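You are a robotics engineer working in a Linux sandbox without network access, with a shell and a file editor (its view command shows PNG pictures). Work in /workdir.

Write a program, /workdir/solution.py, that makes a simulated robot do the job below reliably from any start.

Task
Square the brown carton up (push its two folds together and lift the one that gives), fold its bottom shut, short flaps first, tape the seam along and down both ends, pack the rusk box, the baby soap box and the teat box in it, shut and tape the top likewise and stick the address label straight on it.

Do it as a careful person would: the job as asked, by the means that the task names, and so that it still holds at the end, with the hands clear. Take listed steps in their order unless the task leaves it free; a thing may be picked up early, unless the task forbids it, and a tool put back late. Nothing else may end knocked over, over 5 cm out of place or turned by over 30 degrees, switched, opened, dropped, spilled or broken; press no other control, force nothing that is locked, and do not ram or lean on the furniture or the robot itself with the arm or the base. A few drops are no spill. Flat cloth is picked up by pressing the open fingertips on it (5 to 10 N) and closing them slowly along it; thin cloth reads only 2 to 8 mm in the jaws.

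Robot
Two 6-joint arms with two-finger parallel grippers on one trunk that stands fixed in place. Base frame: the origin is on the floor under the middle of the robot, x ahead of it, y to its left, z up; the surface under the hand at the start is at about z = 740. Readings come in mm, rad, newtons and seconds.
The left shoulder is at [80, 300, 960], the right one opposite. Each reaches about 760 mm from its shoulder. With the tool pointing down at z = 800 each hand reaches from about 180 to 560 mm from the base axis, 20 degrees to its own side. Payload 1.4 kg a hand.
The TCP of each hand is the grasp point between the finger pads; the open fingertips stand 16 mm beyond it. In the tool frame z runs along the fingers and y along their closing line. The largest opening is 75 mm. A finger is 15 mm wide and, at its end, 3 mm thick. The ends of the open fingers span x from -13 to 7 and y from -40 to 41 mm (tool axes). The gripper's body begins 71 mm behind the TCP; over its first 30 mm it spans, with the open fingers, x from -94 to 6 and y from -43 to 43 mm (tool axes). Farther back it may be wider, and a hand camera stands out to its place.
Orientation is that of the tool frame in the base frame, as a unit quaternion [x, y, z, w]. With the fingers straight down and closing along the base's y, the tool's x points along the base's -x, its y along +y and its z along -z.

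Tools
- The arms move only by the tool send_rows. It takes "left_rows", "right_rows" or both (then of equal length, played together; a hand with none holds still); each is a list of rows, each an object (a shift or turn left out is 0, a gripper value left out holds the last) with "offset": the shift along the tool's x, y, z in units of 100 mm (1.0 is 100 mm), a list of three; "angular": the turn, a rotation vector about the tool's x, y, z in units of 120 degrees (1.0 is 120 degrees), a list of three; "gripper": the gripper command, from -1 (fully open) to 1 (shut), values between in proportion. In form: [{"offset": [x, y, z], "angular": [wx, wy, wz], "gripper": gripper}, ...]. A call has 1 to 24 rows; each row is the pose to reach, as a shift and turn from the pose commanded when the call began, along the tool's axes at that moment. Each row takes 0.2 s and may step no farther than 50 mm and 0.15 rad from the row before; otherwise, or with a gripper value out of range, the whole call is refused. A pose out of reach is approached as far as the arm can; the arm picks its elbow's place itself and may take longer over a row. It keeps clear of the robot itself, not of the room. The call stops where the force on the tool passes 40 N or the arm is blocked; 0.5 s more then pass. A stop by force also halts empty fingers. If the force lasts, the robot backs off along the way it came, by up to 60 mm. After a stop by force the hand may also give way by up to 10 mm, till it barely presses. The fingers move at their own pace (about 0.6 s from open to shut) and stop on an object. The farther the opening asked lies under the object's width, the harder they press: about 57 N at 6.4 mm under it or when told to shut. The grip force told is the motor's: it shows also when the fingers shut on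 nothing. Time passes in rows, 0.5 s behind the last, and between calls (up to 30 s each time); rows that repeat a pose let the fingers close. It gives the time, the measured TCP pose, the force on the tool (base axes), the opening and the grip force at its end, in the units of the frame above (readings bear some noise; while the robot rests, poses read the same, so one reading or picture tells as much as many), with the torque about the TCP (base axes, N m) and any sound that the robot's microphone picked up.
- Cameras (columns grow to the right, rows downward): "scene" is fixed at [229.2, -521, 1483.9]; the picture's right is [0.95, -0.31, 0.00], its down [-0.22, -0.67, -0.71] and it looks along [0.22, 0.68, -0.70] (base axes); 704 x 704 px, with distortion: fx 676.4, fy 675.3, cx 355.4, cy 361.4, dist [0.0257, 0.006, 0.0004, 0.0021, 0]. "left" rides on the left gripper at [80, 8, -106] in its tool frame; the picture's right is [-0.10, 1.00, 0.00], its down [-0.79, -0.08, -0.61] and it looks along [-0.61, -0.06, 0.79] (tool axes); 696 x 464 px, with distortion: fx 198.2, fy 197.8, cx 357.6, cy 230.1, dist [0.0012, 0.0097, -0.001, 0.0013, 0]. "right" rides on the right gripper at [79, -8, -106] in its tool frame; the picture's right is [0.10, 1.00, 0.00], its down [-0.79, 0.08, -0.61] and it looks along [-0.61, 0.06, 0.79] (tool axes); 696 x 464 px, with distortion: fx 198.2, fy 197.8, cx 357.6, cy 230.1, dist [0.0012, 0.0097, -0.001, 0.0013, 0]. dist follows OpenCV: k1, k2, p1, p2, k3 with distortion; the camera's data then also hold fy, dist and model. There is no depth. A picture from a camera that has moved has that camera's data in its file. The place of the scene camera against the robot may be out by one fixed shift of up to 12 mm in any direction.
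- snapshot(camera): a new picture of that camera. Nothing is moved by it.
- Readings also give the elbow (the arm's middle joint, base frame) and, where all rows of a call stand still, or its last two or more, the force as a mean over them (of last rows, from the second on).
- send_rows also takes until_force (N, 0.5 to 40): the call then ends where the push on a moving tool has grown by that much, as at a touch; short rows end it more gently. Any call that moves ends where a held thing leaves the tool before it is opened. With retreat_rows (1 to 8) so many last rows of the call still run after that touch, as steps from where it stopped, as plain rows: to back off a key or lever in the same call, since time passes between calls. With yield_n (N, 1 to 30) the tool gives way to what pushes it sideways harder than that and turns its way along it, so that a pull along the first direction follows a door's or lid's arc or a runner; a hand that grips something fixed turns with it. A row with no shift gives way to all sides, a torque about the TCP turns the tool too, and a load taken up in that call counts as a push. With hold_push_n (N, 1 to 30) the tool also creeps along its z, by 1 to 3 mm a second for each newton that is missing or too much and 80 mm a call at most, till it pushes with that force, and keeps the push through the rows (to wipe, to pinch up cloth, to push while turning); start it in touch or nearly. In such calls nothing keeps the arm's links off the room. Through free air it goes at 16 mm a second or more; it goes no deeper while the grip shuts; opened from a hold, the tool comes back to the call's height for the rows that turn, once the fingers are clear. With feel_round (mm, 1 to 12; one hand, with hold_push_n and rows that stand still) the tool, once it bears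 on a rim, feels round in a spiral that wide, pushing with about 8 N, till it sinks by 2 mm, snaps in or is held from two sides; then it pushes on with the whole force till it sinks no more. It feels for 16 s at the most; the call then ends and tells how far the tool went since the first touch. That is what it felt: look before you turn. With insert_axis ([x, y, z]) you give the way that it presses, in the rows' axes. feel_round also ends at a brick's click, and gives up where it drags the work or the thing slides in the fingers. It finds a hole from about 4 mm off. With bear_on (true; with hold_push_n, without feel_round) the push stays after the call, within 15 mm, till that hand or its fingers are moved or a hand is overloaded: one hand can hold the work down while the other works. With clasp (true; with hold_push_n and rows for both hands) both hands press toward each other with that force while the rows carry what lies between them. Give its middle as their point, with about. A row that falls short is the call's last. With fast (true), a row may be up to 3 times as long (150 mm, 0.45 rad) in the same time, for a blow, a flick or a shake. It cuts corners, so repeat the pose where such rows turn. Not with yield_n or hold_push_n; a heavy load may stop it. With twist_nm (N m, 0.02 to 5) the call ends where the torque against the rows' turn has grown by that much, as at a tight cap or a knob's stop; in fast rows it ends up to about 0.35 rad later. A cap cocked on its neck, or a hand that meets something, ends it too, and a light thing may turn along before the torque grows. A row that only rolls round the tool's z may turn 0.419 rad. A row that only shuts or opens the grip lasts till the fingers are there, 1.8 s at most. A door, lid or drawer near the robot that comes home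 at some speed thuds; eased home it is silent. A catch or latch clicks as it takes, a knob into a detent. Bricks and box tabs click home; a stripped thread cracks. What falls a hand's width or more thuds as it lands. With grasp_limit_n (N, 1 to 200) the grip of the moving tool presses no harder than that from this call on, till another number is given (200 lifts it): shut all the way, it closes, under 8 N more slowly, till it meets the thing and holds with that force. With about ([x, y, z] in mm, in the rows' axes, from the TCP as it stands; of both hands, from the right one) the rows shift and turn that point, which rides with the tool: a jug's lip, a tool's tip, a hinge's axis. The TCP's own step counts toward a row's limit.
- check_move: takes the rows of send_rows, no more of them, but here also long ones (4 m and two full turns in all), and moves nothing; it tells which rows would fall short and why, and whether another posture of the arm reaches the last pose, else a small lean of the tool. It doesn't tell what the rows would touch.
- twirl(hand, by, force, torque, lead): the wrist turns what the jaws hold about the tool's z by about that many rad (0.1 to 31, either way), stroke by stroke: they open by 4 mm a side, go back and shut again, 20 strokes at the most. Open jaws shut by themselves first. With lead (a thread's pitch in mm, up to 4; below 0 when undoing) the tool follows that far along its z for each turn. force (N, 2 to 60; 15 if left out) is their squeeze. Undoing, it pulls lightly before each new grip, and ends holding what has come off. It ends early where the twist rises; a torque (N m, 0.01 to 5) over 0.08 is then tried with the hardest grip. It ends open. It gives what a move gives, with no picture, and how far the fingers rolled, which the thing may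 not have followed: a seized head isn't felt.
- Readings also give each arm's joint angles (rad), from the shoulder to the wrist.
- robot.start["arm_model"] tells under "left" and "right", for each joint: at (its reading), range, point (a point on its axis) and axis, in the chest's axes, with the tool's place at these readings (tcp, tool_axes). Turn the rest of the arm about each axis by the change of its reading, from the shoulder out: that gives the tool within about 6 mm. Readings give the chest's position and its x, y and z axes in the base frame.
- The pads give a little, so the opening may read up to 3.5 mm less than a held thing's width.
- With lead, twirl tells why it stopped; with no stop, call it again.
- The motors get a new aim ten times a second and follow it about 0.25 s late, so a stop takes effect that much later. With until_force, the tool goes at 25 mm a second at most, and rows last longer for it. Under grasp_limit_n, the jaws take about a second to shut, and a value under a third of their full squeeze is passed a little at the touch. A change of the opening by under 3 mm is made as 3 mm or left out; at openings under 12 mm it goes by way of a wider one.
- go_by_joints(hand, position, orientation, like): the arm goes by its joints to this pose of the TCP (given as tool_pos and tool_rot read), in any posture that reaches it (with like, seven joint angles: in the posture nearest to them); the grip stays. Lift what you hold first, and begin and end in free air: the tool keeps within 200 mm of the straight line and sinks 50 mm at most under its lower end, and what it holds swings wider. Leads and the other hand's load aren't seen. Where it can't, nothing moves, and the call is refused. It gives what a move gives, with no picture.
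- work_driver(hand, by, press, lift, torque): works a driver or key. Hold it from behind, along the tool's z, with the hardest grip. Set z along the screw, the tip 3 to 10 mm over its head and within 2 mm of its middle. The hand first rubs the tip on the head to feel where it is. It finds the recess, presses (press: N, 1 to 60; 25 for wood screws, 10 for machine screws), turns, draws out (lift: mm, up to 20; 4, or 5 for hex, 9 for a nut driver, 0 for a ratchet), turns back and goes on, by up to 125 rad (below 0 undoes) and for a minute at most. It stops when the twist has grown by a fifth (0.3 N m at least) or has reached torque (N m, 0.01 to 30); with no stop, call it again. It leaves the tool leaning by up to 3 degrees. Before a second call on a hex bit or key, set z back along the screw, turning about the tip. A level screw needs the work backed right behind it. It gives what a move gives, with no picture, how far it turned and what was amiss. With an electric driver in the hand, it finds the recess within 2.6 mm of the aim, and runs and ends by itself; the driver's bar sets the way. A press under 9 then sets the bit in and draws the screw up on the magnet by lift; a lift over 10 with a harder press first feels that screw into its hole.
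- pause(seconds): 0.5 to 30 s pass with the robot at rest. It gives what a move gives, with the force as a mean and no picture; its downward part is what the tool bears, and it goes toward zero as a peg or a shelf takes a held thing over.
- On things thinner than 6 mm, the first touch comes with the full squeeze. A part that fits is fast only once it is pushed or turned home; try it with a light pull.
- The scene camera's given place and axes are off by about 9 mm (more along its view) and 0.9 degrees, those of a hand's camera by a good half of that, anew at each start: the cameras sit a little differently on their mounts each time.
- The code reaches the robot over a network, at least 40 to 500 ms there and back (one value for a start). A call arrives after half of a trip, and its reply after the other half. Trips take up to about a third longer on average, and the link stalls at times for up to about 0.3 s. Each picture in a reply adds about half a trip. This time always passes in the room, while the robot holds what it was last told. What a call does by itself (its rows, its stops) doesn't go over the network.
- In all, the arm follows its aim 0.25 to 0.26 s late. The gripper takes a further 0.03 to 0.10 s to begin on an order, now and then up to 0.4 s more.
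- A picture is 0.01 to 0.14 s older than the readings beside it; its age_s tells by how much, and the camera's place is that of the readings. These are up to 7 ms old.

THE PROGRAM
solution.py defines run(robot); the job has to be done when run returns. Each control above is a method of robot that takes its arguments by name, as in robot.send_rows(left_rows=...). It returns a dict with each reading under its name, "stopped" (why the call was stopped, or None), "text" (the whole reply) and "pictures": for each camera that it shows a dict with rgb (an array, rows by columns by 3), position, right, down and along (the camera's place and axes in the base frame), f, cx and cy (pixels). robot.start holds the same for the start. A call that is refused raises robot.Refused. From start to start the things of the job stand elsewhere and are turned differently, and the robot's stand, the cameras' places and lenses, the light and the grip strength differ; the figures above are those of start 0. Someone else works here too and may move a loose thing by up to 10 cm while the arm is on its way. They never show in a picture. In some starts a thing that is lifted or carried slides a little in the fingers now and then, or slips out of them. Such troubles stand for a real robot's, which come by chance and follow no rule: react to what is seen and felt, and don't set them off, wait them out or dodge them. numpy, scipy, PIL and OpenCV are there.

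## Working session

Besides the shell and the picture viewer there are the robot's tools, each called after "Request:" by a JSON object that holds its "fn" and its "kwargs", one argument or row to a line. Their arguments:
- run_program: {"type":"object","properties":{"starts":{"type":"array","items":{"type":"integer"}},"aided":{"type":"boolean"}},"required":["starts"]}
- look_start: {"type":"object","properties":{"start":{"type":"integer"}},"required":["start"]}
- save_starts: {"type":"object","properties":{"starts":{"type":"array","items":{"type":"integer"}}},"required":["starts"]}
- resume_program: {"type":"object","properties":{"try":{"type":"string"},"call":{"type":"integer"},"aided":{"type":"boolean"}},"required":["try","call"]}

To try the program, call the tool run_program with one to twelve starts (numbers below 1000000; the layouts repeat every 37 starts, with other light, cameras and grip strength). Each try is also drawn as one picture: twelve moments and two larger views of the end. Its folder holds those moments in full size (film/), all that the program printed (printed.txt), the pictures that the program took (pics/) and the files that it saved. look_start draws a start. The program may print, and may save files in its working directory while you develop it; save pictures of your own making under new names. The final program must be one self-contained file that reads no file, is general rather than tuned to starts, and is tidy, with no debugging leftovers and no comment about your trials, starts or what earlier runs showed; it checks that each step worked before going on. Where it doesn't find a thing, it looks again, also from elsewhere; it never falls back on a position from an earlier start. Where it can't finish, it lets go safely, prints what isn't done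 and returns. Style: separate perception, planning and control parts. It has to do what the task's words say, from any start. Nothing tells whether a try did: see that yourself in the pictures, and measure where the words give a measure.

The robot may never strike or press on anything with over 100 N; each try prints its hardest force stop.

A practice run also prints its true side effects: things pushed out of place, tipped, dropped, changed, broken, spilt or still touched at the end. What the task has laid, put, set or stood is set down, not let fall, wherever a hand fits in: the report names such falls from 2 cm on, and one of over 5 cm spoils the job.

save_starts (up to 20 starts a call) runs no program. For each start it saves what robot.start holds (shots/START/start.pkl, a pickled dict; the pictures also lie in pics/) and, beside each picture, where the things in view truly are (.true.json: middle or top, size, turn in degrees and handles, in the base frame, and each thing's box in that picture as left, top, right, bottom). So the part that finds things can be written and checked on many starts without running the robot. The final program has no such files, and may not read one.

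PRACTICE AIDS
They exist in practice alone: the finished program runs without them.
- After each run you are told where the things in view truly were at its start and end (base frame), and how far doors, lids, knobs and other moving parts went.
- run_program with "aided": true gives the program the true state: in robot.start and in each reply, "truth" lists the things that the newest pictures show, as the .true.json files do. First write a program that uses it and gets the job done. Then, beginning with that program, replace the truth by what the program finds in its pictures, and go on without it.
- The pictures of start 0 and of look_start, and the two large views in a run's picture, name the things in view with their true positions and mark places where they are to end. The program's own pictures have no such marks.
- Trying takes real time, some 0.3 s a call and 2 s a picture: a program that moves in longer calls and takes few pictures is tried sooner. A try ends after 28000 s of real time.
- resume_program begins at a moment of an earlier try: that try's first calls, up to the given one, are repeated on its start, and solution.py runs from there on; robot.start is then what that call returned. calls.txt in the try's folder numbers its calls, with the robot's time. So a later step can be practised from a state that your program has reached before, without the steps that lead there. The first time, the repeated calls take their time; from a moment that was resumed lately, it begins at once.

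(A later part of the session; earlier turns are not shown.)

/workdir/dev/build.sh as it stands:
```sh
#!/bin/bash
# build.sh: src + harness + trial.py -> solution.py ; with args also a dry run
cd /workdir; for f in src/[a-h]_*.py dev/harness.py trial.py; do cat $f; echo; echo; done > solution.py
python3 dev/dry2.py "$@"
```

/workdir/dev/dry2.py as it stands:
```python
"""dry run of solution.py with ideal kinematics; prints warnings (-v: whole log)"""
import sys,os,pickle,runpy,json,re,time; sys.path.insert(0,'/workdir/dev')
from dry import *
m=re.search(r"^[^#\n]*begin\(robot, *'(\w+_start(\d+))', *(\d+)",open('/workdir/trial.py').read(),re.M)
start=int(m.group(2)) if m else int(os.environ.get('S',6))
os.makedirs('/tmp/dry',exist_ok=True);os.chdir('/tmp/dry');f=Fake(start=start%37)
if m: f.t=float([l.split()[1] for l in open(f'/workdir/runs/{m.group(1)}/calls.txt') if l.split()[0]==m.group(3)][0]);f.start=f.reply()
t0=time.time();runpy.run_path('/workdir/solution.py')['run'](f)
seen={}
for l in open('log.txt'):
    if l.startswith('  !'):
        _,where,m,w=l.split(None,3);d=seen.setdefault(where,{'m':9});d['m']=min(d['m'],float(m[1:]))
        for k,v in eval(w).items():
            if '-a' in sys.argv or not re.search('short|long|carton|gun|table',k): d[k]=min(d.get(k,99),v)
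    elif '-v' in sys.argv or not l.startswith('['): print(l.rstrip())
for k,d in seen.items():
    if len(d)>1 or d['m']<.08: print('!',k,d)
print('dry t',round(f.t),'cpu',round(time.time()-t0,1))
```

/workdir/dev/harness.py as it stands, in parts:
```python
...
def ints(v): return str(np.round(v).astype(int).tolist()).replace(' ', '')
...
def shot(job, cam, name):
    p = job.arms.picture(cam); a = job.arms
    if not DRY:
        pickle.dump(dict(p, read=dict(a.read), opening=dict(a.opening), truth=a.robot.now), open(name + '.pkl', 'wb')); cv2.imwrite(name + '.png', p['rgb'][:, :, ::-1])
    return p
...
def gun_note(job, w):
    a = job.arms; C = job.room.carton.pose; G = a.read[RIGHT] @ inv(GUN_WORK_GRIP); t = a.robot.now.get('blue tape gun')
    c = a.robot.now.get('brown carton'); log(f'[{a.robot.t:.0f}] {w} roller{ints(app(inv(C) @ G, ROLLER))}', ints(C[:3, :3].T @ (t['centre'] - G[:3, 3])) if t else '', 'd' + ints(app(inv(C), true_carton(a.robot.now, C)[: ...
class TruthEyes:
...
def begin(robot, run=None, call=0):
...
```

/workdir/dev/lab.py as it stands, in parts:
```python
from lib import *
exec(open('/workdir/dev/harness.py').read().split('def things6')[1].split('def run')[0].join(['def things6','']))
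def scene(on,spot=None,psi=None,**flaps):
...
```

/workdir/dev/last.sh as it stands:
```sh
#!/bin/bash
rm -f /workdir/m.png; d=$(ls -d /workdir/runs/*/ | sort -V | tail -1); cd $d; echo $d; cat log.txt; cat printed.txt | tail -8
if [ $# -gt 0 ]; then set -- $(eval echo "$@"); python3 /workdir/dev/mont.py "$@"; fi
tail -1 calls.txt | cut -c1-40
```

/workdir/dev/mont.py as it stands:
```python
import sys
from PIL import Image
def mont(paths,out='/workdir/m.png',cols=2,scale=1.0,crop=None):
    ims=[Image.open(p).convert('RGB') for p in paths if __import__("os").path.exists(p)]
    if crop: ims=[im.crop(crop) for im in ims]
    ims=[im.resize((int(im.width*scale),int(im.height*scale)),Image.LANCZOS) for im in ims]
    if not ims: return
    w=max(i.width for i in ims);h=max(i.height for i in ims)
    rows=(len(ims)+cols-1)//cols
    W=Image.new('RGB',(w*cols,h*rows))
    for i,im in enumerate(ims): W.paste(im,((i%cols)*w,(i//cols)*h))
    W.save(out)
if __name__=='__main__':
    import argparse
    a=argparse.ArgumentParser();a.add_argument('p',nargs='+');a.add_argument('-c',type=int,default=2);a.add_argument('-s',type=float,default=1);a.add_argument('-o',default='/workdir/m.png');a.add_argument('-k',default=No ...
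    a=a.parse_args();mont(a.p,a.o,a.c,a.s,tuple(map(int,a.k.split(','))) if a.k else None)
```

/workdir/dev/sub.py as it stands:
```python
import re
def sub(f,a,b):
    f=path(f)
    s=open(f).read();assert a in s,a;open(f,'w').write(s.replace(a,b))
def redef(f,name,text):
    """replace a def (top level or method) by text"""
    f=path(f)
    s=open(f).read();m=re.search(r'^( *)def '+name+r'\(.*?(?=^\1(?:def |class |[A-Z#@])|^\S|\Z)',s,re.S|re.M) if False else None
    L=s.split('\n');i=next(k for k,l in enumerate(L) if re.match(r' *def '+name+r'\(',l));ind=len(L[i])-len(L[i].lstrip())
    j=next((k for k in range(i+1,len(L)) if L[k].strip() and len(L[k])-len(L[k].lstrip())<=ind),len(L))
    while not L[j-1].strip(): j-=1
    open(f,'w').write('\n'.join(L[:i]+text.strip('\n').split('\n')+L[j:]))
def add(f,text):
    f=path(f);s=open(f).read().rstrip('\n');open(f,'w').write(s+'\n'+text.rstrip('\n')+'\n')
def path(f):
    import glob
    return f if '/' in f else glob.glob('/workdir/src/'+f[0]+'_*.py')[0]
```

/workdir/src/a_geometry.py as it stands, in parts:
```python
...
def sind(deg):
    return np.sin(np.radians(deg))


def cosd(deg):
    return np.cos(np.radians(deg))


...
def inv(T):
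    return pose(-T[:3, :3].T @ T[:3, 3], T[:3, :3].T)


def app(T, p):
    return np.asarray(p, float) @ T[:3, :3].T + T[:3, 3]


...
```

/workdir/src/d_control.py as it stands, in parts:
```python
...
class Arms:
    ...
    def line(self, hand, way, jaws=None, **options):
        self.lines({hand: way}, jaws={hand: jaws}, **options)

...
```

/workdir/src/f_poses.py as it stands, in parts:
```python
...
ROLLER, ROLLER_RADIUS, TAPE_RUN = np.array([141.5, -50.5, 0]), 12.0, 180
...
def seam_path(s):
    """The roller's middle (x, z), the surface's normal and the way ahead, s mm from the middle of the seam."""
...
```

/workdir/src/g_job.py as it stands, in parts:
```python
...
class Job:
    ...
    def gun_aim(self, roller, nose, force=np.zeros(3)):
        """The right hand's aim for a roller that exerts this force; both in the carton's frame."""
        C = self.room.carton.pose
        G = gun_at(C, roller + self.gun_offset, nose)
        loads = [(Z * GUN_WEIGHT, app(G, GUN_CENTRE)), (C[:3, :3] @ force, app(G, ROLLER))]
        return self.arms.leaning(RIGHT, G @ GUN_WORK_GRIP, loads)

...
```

View /workdir/m.png

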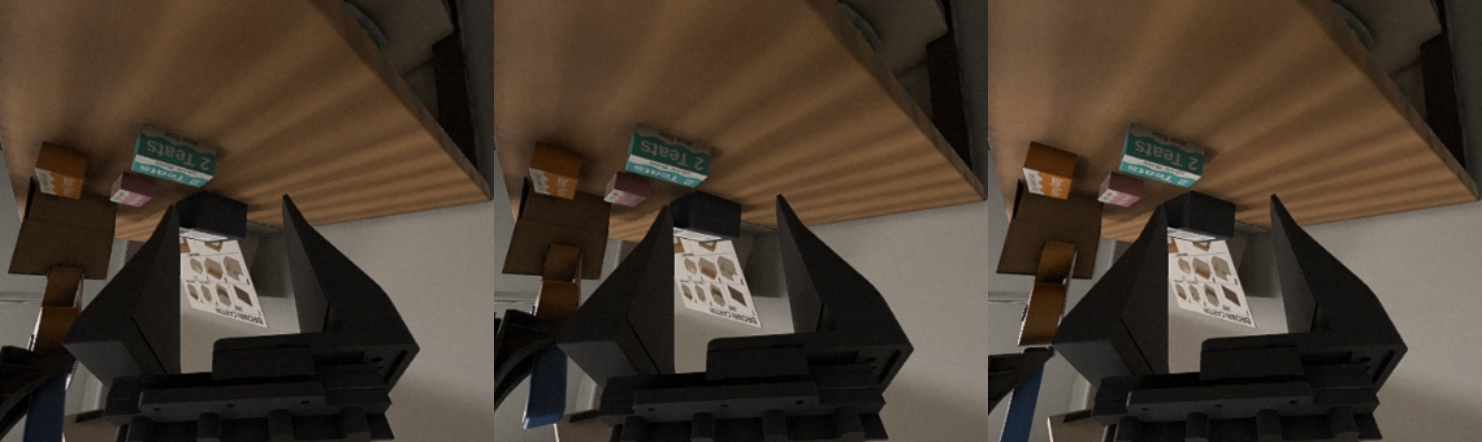

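Request:
{"fn": "resume_program", "kwargs": {
  "try": "056_start6",
  "call": 158,
  "aided": true
}}

```text
start 6: the program ran to its end; ended at 392 s after 37 calls; force stops 0; side effects: none; picture: runs/059_start6/film.png
truly, at the start (base frame, mm): brown carton middle [386.0, -45.0, 742.0], turned -90.0 degrees; rusk box middle [286.0, 178.0, 760.0], turned -86.0 degrees; brown carton inside top [341.0, -45.0, 818.0], turned -90.0 degrees; baby soap box middle [391.0, 177.0, 756.0], turned -88.0 degrees; teat box middle [388.0, 361.0, 760.0], turned -171.0 degrees; address label middle [520.0, 190.0, 815.0], turned -90.0 degrees; brown carton left bottom flap middle [301.0, -10.0, 748.0], turned to 0.0 degrees (shut 90.0, open 0.0); brown carton front bottom flap middle [297.0, -45.0, 742.0], turned to 0.0 degrees (shut 90.0, open 0.0); brown carton left wall middle [386.0, -10.0, 748.0], turned to 2.0 degrees (shut 90.0, open 0.0); brown carton back bottom flap middle [297.0, -195.0, 751.0], turned to 0.0 degrees (shut 90.0, open 0.0); brown carton back wall middle [386.0, -195.0, 751.0], turned to 178.0 degrees (shut 90.0, open 0.0); brown carton left top flap middle [471.0, -10.0, 748.0], turned to 0.0 degrees (shut 90.0, open 0.0); brown carton right bottom flap middle [301.0, -230.0, 744.0], turned to -0.0 degrees (shut 90.0, open 0.0); brown carton front top flap middle [475.0, -45.0, 742.0], turned to 0.0 degrees (shut 90.0, open 0.0); brown carton right wall middle [386.0, -230.0, 744.0], turned to 2.0 degrees (shut 90.0, open 0.0); label feeder middle [546.0, 190.0, 777.0], turned -90.0 degrees
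truly, at the end (base frame, mm): brown carton middle [405.0, -103.0, 866.0], turned -37.0 degrees; rusk box middle [286.0, 178.0, 760.0], turned -86.0 degrees; brown carton inside top [452.0, -42.0, 911.0], turned -37.0 degrees; baby soap box middle [391.0, 177.0, 756.0], turned -88.0 degrees; teat box middle [388.0, 361.0, 760.0], turned -171.0 degrees; address label middle [520.0, 190.0, 815.0], turned -90.0 degrees; brown carton left wall middle [363.0, 26.0, 866.0], turned to 90.2 degrees (shut 90.0, open 0.0); brown carton left bottom flap middle [393.0, 3.0, 913.0], turned to 89.9 degrees (shut 90.0, open 0.0); blue tape gun middle [398.0, -439.0, 769.0], turned -96.0 degrees; brown carton left top flap middle [363.0, 26.0, 782.0], turned to 1.0 degrees (shut 90.0, open 0.0); brown carton front bottom flap middle [428.0, -73.0, 917.0], turned to 90.2 degrees (shut 90.0, open 0.0); brown carton back bottom flap middle [475.0, -11.0, 917.0], turned to 90.0 degrees (shut 90.0, open 0.0); brown carton back wall middle [498.0, 19.0, 866.0], turned to 89.8 degrees (shut 90.0, open 0.0); brown carton front top flap middle [406.0, -102.0, 778.0], turned to 1.8 degrees (shut 90.0, open 0.0); brown carton right bottom flap middle [510.0, -87.0, 913.0], turned to 89.9 degrees (shut 90.0, open 0.0); brown carton right wall middle [540.0, -110.0, 866.0], turned to 90.2 degrees (shut 90.0, open 0.0)
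truly, parts that move: brown carton left bottom flap turns from 90 (shut) to 0 (open) degrees: 0 at the start, 0 to 90.1 on the way, 89.9 at the end; brown carton front bottom flap turns from 90 (shut) to 0 (open) degrees: 0 at the start, 0 to 90.3 on the way, 90.2 at the end; brown carton left wall turns from 90 (shut) to 0 (open) degrees: 2 at the start, 2 to 90.3 on the way, 90.2 at the end; brown carton back bottom flap turns from 90 (shut) to 0 (open) degrees: 0 at the start, 0 to 90 on the way, 90 at the end; brown carton back wall turns from 90 (shut) to 0 (open) degrees: 178 at the start, 89.7 to 178 on the way, 89.8 at the end; brown carton left top flap turns from 90 (shut) to 0 (open) degrees: 0 at the start, 0 to 1 on the way, 1 at the end; brown carton right bottom flap turns from 90 (shut) to 0 (open) degrees: -0 at the start, -0 to 90 on the way, 89.9 at the end; brown carton front top flap turns from 90 (shut) to 0 (open) degrees: 0 at the start, 0 to 6.2 on the way, 1.8 at the end
```

```bash
cd /workdir; dev/last.sh | tail -14; tail -16 runs/059*/who.txt; ls runs/059*/film
```

```text
[344] edge 106 roller[-106,0,75] [9,3,-12] d[-1,-1,0] rip
[345] edge 113 roller[-114,-1,75] [10,3,-12] d[-1,-1,0]
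[346] edge 120 roller[-120,0,75] [10,2,-12] d[-1,-1,0]
[348] edge 127 roller[-138,-3,55] [8,3,-13] d[-1,-1,0]
[349] s140 e5,-4 p0.1 roller[-134,-5,51] [6,3,-12] d[-1,-1,0]
[351] s152 e2,-2 p-0.2 roller[-133,-3,42] [5,3,-12] d[-1,-1,0] rip
[352] s166 e2,-1 p-0.3 roller[-133,-2,28] [5,3,-13] d[-1,-1,0]
[354] s180 e1,-1 p-0.5 roller[-132,0,14] [6,4,-13] d[0,0,0] rip
[356] cut -45 roller[-140,-5,2] [6,2,-14] d[0,-1,0]
[359] cut -30 roller[-143,-3,4] [5,1,-16] d[0,-1,0]
[362] cut -15 roller[-153,5,15] [2,3,-15] d[0,-1,0]
== taped: call 187 t 366
== laid: call 192 t 382
195 391.2 s snapshot
180 351 send_rows roll_tape:743 tape_seam:775  heard: rip
181 352 send_rows roll_tape:743 tape_seam:775 
182 354 send_rows roll_tape:743 tape_seam:775  heard: rip
183 356 send_rows tape_seam:777 trial:917 
184 359 send_rows tape_seam:777 trial:917 
185 362 send_rows tape_seam:777 trial:917 
186 364 send_rows tape_seam:779 trial:917 
187 366 send_rows tape_seam:780 trial:917 
188 372 send_rows lay_gun_down:719 trial:918  heard: snap
189 375 send_rows lay_gun_down:719 trial:918 
190 378 send_rows lay_gun_down:720 trial:918 
191 380 send_rows lay_gun_down:721 trial:918 
192 382 send_rows lay_gun_down:723 trial:918 
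193 388 send_rows trial:919 
194 391 send_rows trial:919 
195 391 snapshot trial:919 
00_295s.png
01_311s.png
02_311s.png
03_328s.png
04_328s.png
05_347s.png
06_347s.png
07_366s.png
08_366s.png
09_388s.png
10_388s.png
11_392s.png
```

```bash
cd /workdir; ls runs/056_start6 runs/056_start6/pics runs/055*/pics runs/037_start6/pics; python3 - <<'E'
import cv2,numpy as np,glob
fs=sorted(glob.glob('runs/056_start6/pics/*right.png'))+['runs/037_start6/r0.png','runs/037_start6/l0.png']
print(fs)
a=[cv2.imread(f) for f in fs[-4:]]
cv2.imwrite('m.png',np.vstack([np.hstack(a[:2]),np.hstack(a[2:4])]))
E
```

```text
runs/037_start6/pics:
191_scene.json
191_scene.png
194_scene.json
194_scene.png
198_scene.json
198_scene.png
200_right.json
200_right.png
201_left.json
201_left.png

runs/055_start6/pics:
000_left.json
000_left.png
000_right.json
000_right.png
000_scene.json
000_scene.png

runs/056_start6:
calls.txt
end.pkl
end.png
far_long.pkl
far_long.png
film
film.png
held.pkl
held.png
l.pkl
l.png
log.txt
near_long.pkl
near_long.png
pics
printed.txt
side.pkl
side.png
solution.py
state_146.pkl
state_158.pkl
state_177.pkl
state_183.pkl

runs/056_start6/pics:
151_scene.json
151_scene.png
160_scene.json
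160_scene.png
171_scene.json
171_scene.png
176_scene.json
176_scene.png
182_scene.json
182_scene.png
192_right.json
192_right.png
206_scene.json
206_scene.png
217_left.json
217_left.png
224_scene.json
224_scene.png
['runs/056_start6/pics/192_right.png', 'runs/037_start6/r0.png', 'runs/037_start6/l0.png']Traceback (most recent call last):
  File "<stdin>", line 5, in <module>
    return _nx.concatenate(arrs, 0, dtype=dtype, casting=casting)
           ~~~~~~~~~~~~~~~^^^^^^^^^^^^^^^^^^^^^^^^^^^^^^^^^^^^^^^
ValueError: all the input array dimensions except for the concatenation axis must match exactly, but along dimension 1, the array at index 0 has size 1392 and the array at index 1 has size 696
```

View /workdir/m.png

```text
The path /workdir/m.png does not exist. Please provide a valid path.
```

```bash
cd /workdir; python3 - <<'E'
import cv2,numpy as np,glob
a=[cv2.imread(f) for f in ['runs/056_start6/pics/192_right.png', 'runs/037_start6/l0.png']]
cv2.imwrite('m.png',np.hstack(a))
E
```

```text
(no output)
```

View /workdir/m.png

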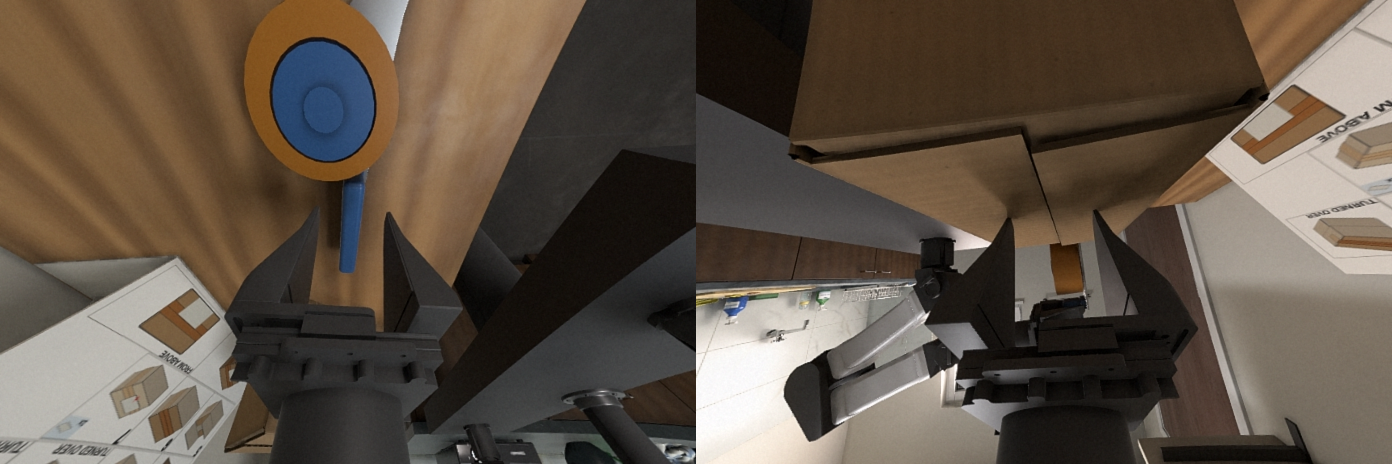

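```bash
cd /workdir; python3 - <<'E'
import cv2,numpy as np,glob
fs=['runs/031_start6/s%d.png'%i for i in (0,1,2,3)]
import pickle
for f in glob.glob('runs/0[23]*/pics/*right.json')[:0]: print(f)
a=[cv2.imread(f) for f in sorted(glob.glob('runs/059_start6/film/*'))[6:10]]
print([x.shape for x in a])
cv2.imwrite('m.png',np.hstack([cv2.resize(x,(520,int(520*x.shape[0]/x.shape[1]))) for x in a[:3]]))
E
ls /workdir/*.png
```

```text
[(400, 640, 3), (400, 640, 3), (400, 640, 3), (400, 640, 3)]
/workdir/m.png
/workdir/m1.png
/workdir/m2.png
```

View /workdir/m.png

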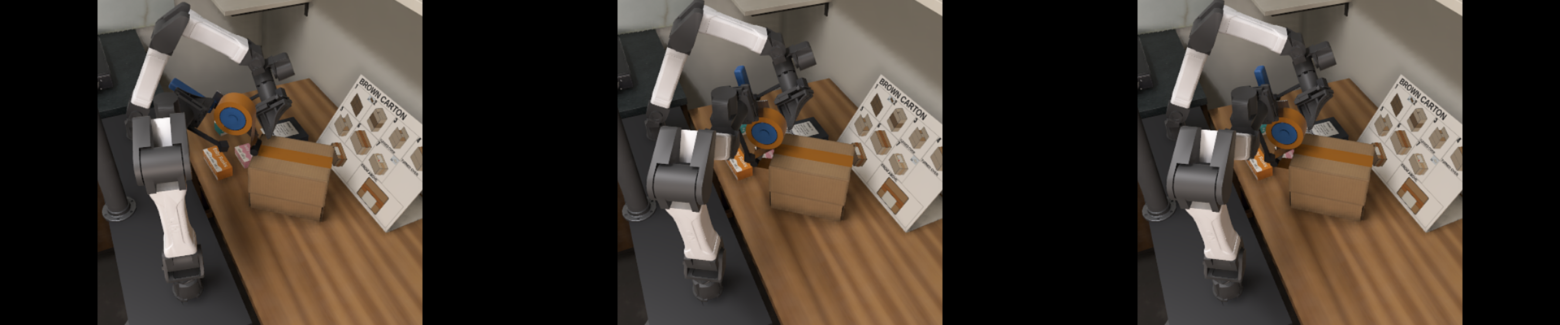

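```bash
cd /workdir; python3 - <<'E'
import sys; sys.path.insert(0,'/workdir/dev')
from sub import *
sub('/workdir/dev/harness.py',"{w} roller{ints(app(inv(C) @ G, ROLLER))}'","{w} roller{ints(app(inv(C) @ G, ROLLER))} n{np.degrees(np.arctan2(-G[:3, 0] @ C[:3, 0], -G[2, 0])):.0f}'")
E
cat > trial.py <<'E'
def trial(robot):
    job = begin(robot, '059_start6', 182); arms = job.arms; C = job.room.carton.pose
    last = seam_path(TAPE_RUN)[0]; gun_note(job, 'start')
    for i, nose in enumerate((-50, -40, -30, -20, -10, 0, 10, 20)):
        off = max(12 * sind(nose) + 36 * cosd(nose) - 12, 0)
        arms.line(RIGHT, job.gun_aim(last - off * X - (3 + 3 * i) * Z, nose, -1 * Z + 2 * X), step=5, turn=0.06)
        gun_note(job, f"cut {nose}")
        if any('snap' in l for l in arms.heard): break
    shot(job, 'scene', 's'); shot(job, 'right', 'r')
E
dev/build.sh
```

```text
! trial:904 {'m': 0.4, 'r:other arm': -5}
dry t 371 cpu 0.2
```

Request:
{"fn": "resume_program", "kwargs": {
  "try": "059_start6",
  "call": 182,
  "aided": true
}}

```text
start 6: the program ran to its end; ended at 372 s after 10 calls; force stops 0; side effects: carton back bottom is still touched; tape gun is still touched; picture: runs/060_start6/film.png
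truly, at the start (base frame, mm): brown carton middle [386.0, -45.0, 742.0], turned -90.0 degrees; rusk box middle [286.0, 178.0, 760.0], turned -86.0 degrees; brown carton inside top [341.0, -45.0, 818.0], turned -90.0 degrees; baby soap box middle [391.0, 177.0, 756.0], turned -88.0 degrees; teat box middle [388.0, 361.0, 760.0], turned -171.0 degrees; address label middle [520.0, 190.0, 815.0], turned -90.0 degrees; brown carton left bottom flap middle [301.0, -10.0, 748.0], turned to 0.0 degrees (shut 90.0, open 0.0); brown carton front bottom flap middle [297.0, -45.0, 742.0], turned to 0.0 degrees (shut 90.0, open 0.0); brown carton left wall middle [386.0, -10.0, 748.0], turned to 2.0 degrees (shut 90.0, open 0.0); brown carton back bottom flap middle [297.0, -195.0, 751.0], turned to 0.0 degrees (shut 90.0, open 0.0); brown carton back wall middle [386.0, -195.0, 751.0], turned to 178.0 degrees (shut 90.0, open 0.0); brown carton left top flap middle [471.0, -10.0, 748.0], turned to 0.0 degrees (shut 90.0, open 0.0); brown carton right bottom flap middle [301.0, -230.0, 744.0], turned to -0.0 degrees (shut 90.0, open 0.0); brown carton front top flap middle [475.0, -45.0, 742.0], turned to 0.0 degrees (shut 90.0, open 0.0); brown carton right wall middle [386.0, -230.0, 744.0], turned to 2.0 degrees (shut 90.0, open 0.0); label feeder middle [546.0, 190.0, 777.0], turned -90.0 degrees
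truly, at the end (base frame, mm): brown carton middle [402.0, -107.0, 866.0], turned -37.0 degrees; rusk box middle [286.0, 178.0, 760.0], turned -86.0 degrees; brown carton inside top [449.0, -46.0, 911.0], turned -37.0 degrees; teat box middle [388.0, 361.0, 760.0], turned -171.0 degrees; address label middle [520.0, 190.0, 815.0], turned -90.0 degrees; blue tape gun middle [405.0, 6.0, 1016.0], turned 128.0 degrees; brown carton left bottom flap middle [390.0, -1.0, 913.0], turned to 89.9 degrees (shut 90.0, open 0.0); brown carton left wall middle [360.0, 22.0, 866.0], turned to 90.2 degrees (shut 90.0, open 0.0); brown carton back bottom flap middle [472.0, -15.0, 917.0], turned to 90.1 degrees (shut 90.0, open 0.0); brown carton back wall middle [495.0, 16.0, 866.0], turned to 89.8 degrees (shut 90.0, open 0.0); brown carton front bottom flap middle [425.0, -77.0, 917.0], turned to 90.2 degrees (shut 90.0, open 0.0); brown carton left top flap middle [360.0, 22.0, 781.0], turned to 1.0 degrees (shut 90.0, open 0.0); brown carton right bottom flap middle [507.0, -91.0, 913.0], turned to 89.9 degrees (shut 90.0, open 0.0); brown carton right wall middle [537.0, -114.0, 866.0], turned to 90.2 degrees (shut 90.0, open 0.0); brown carton front top flap middle [404.0, -104.0, 778.0], turned to 5.4 degrees (shut 90.0, open 0.0); label feeder middle [546.0, 190.0, 777.0], turned -90.0 degrees
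truly, parts that move: brown carton left bottom flap turns from 90 (shut) to 0 (open) degrees: 0 at the start, 0 to 90.1 on the way, 89.9 at the end; brown carton front bottom flap turns from 90 (shut) to 0 (open) degrees: 0 at the start, 0 to 90.3 on the way, 90.2 at the end; brown carton left wall turns from 90 (shut) to 0 (open) degrees: 2 at the start, 2 to 90.3 on the way, 90.2 at the end; brown carton back bottom flap turns from 90 (shut) to 0 (open) degrees: 0 at the start, 0 to 90.1 on the way, 90.1 at the end; brown carton back wall turns from 90 (shut) to 0 (open) degrees: 178 at the start, 89.7 to 178 on the way, 89.8 at the end; brown carton left top flap turns from 90 (shut) to 0 (open) degrees: 0 at the start, 0 to 1 on the way, 1 at the end; brown carton right bottom flap turns from 90 (shut) to 0 (open) degrees: -0 at the start, -0 to 90 on the way, 89.9 at the end; brown carton front top flap turns from 90 (shut) to 0 (open) degrees: 0 at the start, 0 to 6.2 on the way, 5.4 at the end
```

```bash
cd /workdir; dev/last.sh s.png r.png -c 2 -s 1
```

```text
/workdir/runs/060_start6/
[354] start roller[-132,0,14] n-60 [6,4,-12] d[0,0,0] rip
[356] cut -50 roller[-133,-3,9] n-50 [6,2,-14] d[0,-1,0]
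[358] cut -40 roller[-132,-6,5] n-42 [6,2,-14] d[0,-1,0]
[360] cut -30 roller[-140,-1,5] n-31 [4,2,-15] d[0,-1,0]
[362] cut -20 roller[-150,4,7] n-21 [3,2,-15] d[0,-1,0]
[364] cut -10 roller[-159,11,14] n-10 [2,3,-14] d[0,-1,0]
[366] cut 0 roller[-163,20,24] n0 [0,3,-12] d[0,-1,0]
[368] cut 10 roller[-164,27,35] n10 [0,5,-10] d[0,-1,0]
[371] cut 20 roller[-161,32,43] n20 [-1,4,-8] d[0,-1,0]
192 371.7 s snapshot
```

View /workdir/m.png

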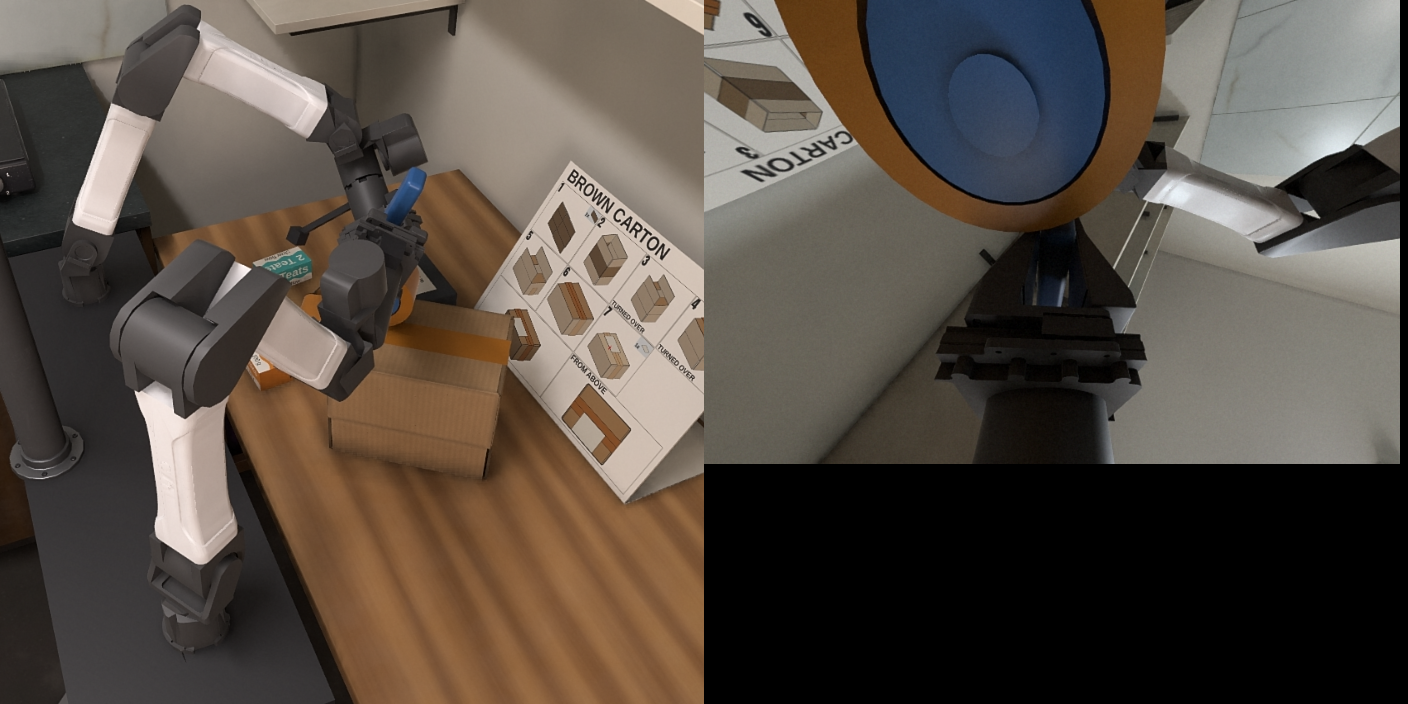

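```bash
cd /workdir; cat > trial.py <<'E'
def trial(robot):
    job = begin(robot, '059_start6', 182); arms = job.arms; C = job.room.carton.pose
    last = seam_path(TAPE_RUN)[0]; gun_note(job, 'start')
    for off, dz, nose in ((3, 0, -60), (3, 12, -58), (3, 12, -45), (3, 12, -35), (3, 20, -35), (3, 28, -38), (3, 36, -42), (3, 44, -45), (3, 52, -45)):
        arms.line(RIGHT, job.gun_aim(last - off * X - dz * Z, nose, -1 * Z * (dz > 0)), step=5, turn=0.06)
        gun_note(job, f"cut {dz} {nose}")
        if any('snap' in l for l in arms.heard): break
    arms.line(RIGHT, job.gun_aim(last - 50 * X, -50), step=8)
    shot(job, 'left', 'l'); shot(job, 'scene', 's')
E
dev/build.sh
```

```text
! trial:903 {'m': 0.36, 'r:other arm': 6}
dry t 372 cpu 0.2
```

Request:
{"fn": "resume_program", "kwargs": {
  "try": "059_start6",
  "call": 182,
  "aided": true
}}

```text
start 6: the program ran to its end; ended at 374 s after 12 calls; force stops 0; side effects: carton back bottom is still touched; tape gun is still touched; picture: runs/061_start6/film.png
truly, at the start (base frame, mm): brown carton middle [386.0, -45.0, 742.0], turned -90.0 degrees; rusk box middle [286.0, 178.0, 760.0], turned -86.0 degrees; brown carton inside top [341.0, -45.0, 818.0], turned -90.0 degrees; baby soap box middle [391.0, 177.0, 756.0], turned -88.0 degrees; teat box middle [388.0, 361.0, 760.0], turned -171.0 degrees; address label middle [520.0, 190.0, 815.0], turned -90.0 degrees; brown carton left bottom flap middle [301.0, -10.0, 748.0], turned to 0.0 degrees (shut 90.0, open 0.0); brown carton front bottom flap middle [297.0, -45.0, 742.0], turned to 0.0 degrees (shut 90.0, open 0.0); brown carton left wall middle [386.0, -10.0, 748.0], turned to 2.0 degrees (shut 90.0, open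 0.0); brown carton back bottom flap middle [297.0, -195.0, 751.0], turned to 0.0 degrees (shut 90.0, open 0.0); brown carton back wall middle [386.0, -195.0, 751.0], turned to 178.0 degrees (shut 90.0, open 0.0); brown carton left top flap middle [471.0, -10.0, 748.0], turned to 0.0 degrees (shut 90.0, open 0.0); brown carton right bottom flap middle [301.0, -230.0, 744.0], turned to -0.0 degrees (shut 90.0, open 0.0); brown carton front top flap middle [475.0, -45.0, 742.0], turned to 0.0 degrees (shut 90.0, open 0.0); brown carton right wall middle [386.0, -230.0, 744.0], turned to 2.0 degrees (shut 90.0, open 0.0); label feeder middle [546.0, 190.0, 777.0], turned -90.0 degrees
truly, at the end (base frame, mm): brown carton middle [402.0, -107.0, 866.0], turned -37.0 degrees; rusk box middle [286.0, 178.0, 760.0], turned -86.0 degrees; brown carton inside top [448.0, -46.0, 911.0], turned -37.0 degrees; baby soap box middle [391.0, 177.0, 756.0], turned -88.0 degrees; teat box middle [388.0, 361.0, 760.0], turned -171.0 degrees; address label middle [520.0, 190.0, 815.0], turned -90.0 degrees; blue tape gun middle [248.0, 106.0, 995.0], turned -37.0 degrees; brown carton left bottom flap middle [390.0, -1.0, 913.0], turned to 89.9 degrees (shut 90.0, open 0.0); brown carton left wall middle [360.0, 22.0, 866.0], turned to 90.2 degrees (shut 90.0, open 0.0); brown carton back bottom flap middle [471.0, -15.0, 917.0], turned to 90.0 degrees (shut 90.0, open 0.0); brown carton back wall middle [495.0, 15.0, 866.0], turned to 89.8 degrees (shut 90.0, open 0.0); brown carton front bottom flap middle [425.0, -77.0, 917.0], turned to 90.2 degrees (shut 90.0, open 0.0); brown carton left top flap middle [360.0, 22.0, 781.0], turned to 1.0 degrees (shut 90.0, open 0.0); brown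 carton right bottom flap middle [507.0, -91.0, 913.0], turned to 89.8 degrees (shut 90.0, open 0.0); brown carton back top flap middle [496.0, 18.0, 778.0], turned to -3.9 degrees (shut 90.0, open 0.0); brown carton right wall middle [537.0, -114.0, 866.0], turned to 90.2 degrees (shut 90.0, open 0.0)
truly, parts that move: brown carton left bottom flap turns from 90 (shut) to 0 (open) degrees: 0 at the start, 0 to 89.9 on the way, 89.9 at the end; brown carton front bottom flap turns from 90 (shut) to 0 (open) degrees: 0 at the start, 0 to 90.2 on the way, 90.2 at the end; brown carton left wall turns from 90 (shut) to 0 (open) degrees: 2 at the start, 2 to 90.2 on the way, 90.2 at the end; brown carton back bottom flap turns from 90 (shut) to 0 (open) degrees: 0 at the start, 0 to 90 on the way, 90 at the end; brown carton back wall turns from 90 (shut) to 0 (open) degrees: 178 at the start, 89.8 to 178 on the way, 89.8 at the end; brown carton left top flap turns from 90 (shut) to 0 (open) degrees: 0 at the start, 0 to 1 on the way, 1 at the end; brown carton right bottom flap turns from 90 (shut) to 0 (open) degrees: -0 at the start, -0 to 89.9 on the way, 89.8 at the end; brown carton front top flap turns from 90 (shut) to 0 (open) degrees: 0 at the start, 0 to 0 on the way, 0 at the end
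```

```bash
cd /workdir; dev/last.sh
```

```text
/workdir/runs/061_start6/
[354] start roller[-132,0,14] n-60 [6,4,-12] d[0,0,0] rip
[355] cut 0 -60 roller[-137,0,14] n-60 [9,3,-13] d[0,0,0]
[357] cut 12 -58 roller[-137,-2,-3] n-58 [7,3,-13] d[0,-1,0]
[360] cut 12 -45 roller[-137,-1,-1] n-45 [6,2,-14] d[0,-1,0]
[362] cut 12 -35 roller[-140,-1,0] n-34 [5,2,-15] d[0,-1,0]
[363] cut 20 -35 roller[-143,1,-5] n-34 [5,2,-14] d[0,-1,0]
[365] cut 28 -38 roller[-146,2,-17] n-36 [6,2,-15] d[0,-1,0]
[367] cut 36 -42 roller[-144,0,-26] n-41 [6,2,-14] d[0,-1,0]
[368] cut 44 -45 roller[-143,0,-34] n-44 [7,2,-14] d[0,-1,0]
[370] cut 52 -45 roller[-144,0,-42] n-44 [6,3,-14] d[0,-1,0]
194 373.7 s snapshot
```

```bash
cd /workdir; dev/last.sh l.png s.png -c 2 -s 1 >/dev/null
```

```text
(no output)
```

View /workdir/m.png

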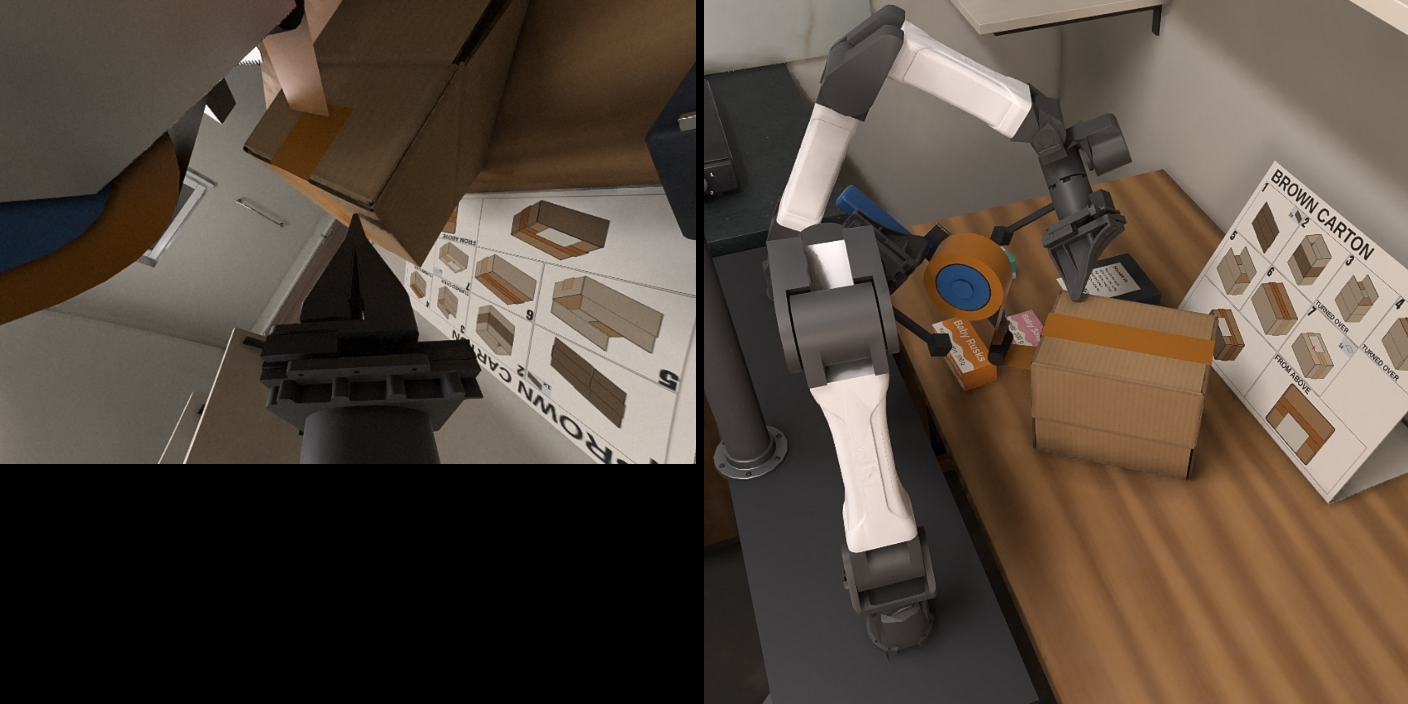

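```bash
cd /workdir; cat > trial.py <<'E'
def trial(robot):
    job = begin(robot, '061_start6', 192); arms = job.arms; C = job.room.carton.pose
    last = seam_path(TAPE_RUN)[0]; gun_note(job, 'start')
    for i in range(1, 11):
        arms.line(RIGHT, job.gun_aim(last - (50 + 6 * i) * X + 18 * i * Z, -50), step=8)
        gun_note(job, f"away {i}")
        if any('snap' in l for l in arms.heard): break
    shot(job, 'left', 'l')
E
dev/build.sh
```

```text
dry t 387 cpu 0.3
```

Request:
{"fn": "resume_program", "kwargs": {
  "try": "061_start6",
  "call": 192,
  "aided": true
}}

```text
start 6: the program ran to its end; ended at 379 s after 5 calls; force stops 0; side effects: carton back bottom is still touched; tape gun is still touched; picture: runs/062_start6/film.png
truly, at the start (base frame, mm): brown carton middle [386.0, -45.0, 742.0], turned -90.0 degrees; rusk box middle [286.0, 178.0, 760.0], turned -86.0 degrees; brown carton inside top [341.0, -45.0, 818.0], turned -90.0 degrees; baby soap box middle [391.0, 177.0, 756.0], turned -88.0 degrees; teat box middle [388.0, 361.0, 760.0], turned -171.0 degrees; address label middle [520.0, 190.0, 815.0], turned -90.0 degrees; brown carton left bottom flap middle [301.0, -10.0, 748.0], turned to 0.0 degrees (shut 90.0, open 0.0); brown carton front bottom flap middle [297.0, -45.0, 742.0], turned to 0.0 degrees (shut 90.0, open 0.0); brown carton left wall middle [386.0, -10.0, 748.0], turned to 2.0 degrees (shut 90.0, open 0.0); brown carton back bottom flap middle [297.0, -195.0, 751.0], turned to 0.0 degrees (shut 90.0, open 0.0); brown carton back wall middle [386.0, -195.0, 751.0], turned to 178.0 degrees (shut 90.0, open 0.0); brown carton left top flap middle [471.0, -10.0, 748.0], turned to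 0.0 degrees (shut 90.0, open 0.0); brown carton right bottom flap middle [301.0, -230.0, 744.0], turned to -0.0 degrees (shut 90.0, open 0.0); brown carton front top flap middle [475.0, -45.0, 742.0], turned to 0.0 degrees (shut 90.0, open 0.0); brown carton right wall middle [386.0, -230.0, 744.0], turned to 2.0 degrees (shut 90.0, open 0.0); label feeder middle [546.0, 190.0, 777.0], turned -90.0 degrees
truly, at the end (base frame, mm): brown carton middle [402.0, -107.0, 866.0], turned -37.0 degrees; rusk box middle [286.0, 178.0, 760.0], turned -86.0 degrees; brown carton inside top [448.0, -46.0, 911.0], turned -37.0 degrees; baby soap box middle [391.0, 177.0, 756.0], turned -88.0 degrees; teat box middle [388.0, 361.0, 760.0], turned -171.0 degrees; address label middle [520.0, 190.0, 815.0], turned -90.0 degrees; blue tape gun middle [228.0, 121.0, 1068.0], turned -37.0 degrees; brown carton left bottom flap middle [390.0, -1.0, 913.0], turned to 89.8 degrees (shut 90.0, open 0.0); brown carton left wall middle [360.0, 22.0, 866.0], turned to 90.2 degrees (shut 90.0, open 0.0); brown carton back bottom flap middle [471.0, -15.0, 917.0], turned to 90.0 degrees (shut 90.0, open 0.0); brown carton back wall middle [495.0, 15.0, 866.0], turned to 89.8 degrees (shut 90.0, open 0.0); brown carton front bottom flap middle [425.0, -77.0, 917.0], turned to 90.1 degrees (shut 90.0, open 0.0); brown carton left top flap middle [360.0, 22.0, 781.0], turned to 1.0 degrees (shut 90.0, open 0.0); brown carton right bottom flap middle [507.0, -91.0, 913.0], turned to 89.8 degrees (shut 90.0, open 0.0); brown carton back top flap middle [496.0, 18.0, 778.0], turned to -3.9 degrees (shut 90.0, open 0.0); brown carton right wall middle [537.0, -114.0, 866.0], turned to 90.2 degrees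 (shut 90.0, open 0.0)
truly, parts that move: brown carton left bottom flap turns from 90 (shut) to 0 (open) degrees: 0 at the start, 0 to 89.9 on the way, 89.8 at the end; brown carton front bottom flap turns from 90 (shut) to 0 (open) degrees: 0 at the start, 0 to 90.2 on the way, 90.1 at the end; brown carton left wall turns from 90 (shut) to 0 (open) degrees: 2 at the start, 2 to 90.2 on the way, 90.2 at the end; brown carton back bottom flap turns from 90 (shut) to 0 (open) degrees: 0 at the start, 0 to 90 on the way, 90 at the end; brown carton back wall turns from 90 (shut) to 0 (open) degrees: 178 at the start, 89.8 to 178 on the way, 89.8 at the end; brown carton left top flap turns from 90 (shut) to 0 (open) degrees: 0 at the start, 0 to 1 on the way, 1 at the end; brown carton right bottom flap turns from 90 (shut) to 0 (open) degrees: -0 at the start, -0 to 89.9 on the way, 89.8 at the end; brown carton front top flap turns from 90 (shut) to 0 (open) degrees: 0 at the start, 0 to 0 on the way, 0 at the end
```

```bash
cd /workdir; dev/last.sh l.png -c 1 -s 1
```

```text
/workdir/runs/062_start6/
[373] start roller[-187,2,12] n-49 [10,3,-14] d[0,-1,0]
[374] away 1 roller[-192,2,30] n-49 [9,3,-15] d[0,-1,0]
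[376] away 2 roller[-199,2,48] n-49 [8,3,-14] d[0,-1,0]
[377] away 3 roller[-205,2,66] n-49 [8,3,-15] d[0,-1,0]
[379] away 4 roller[-211,2,85] n-49 [8,3,-14] d[0,-1,0] snap
197 379.1 s snapshot
```

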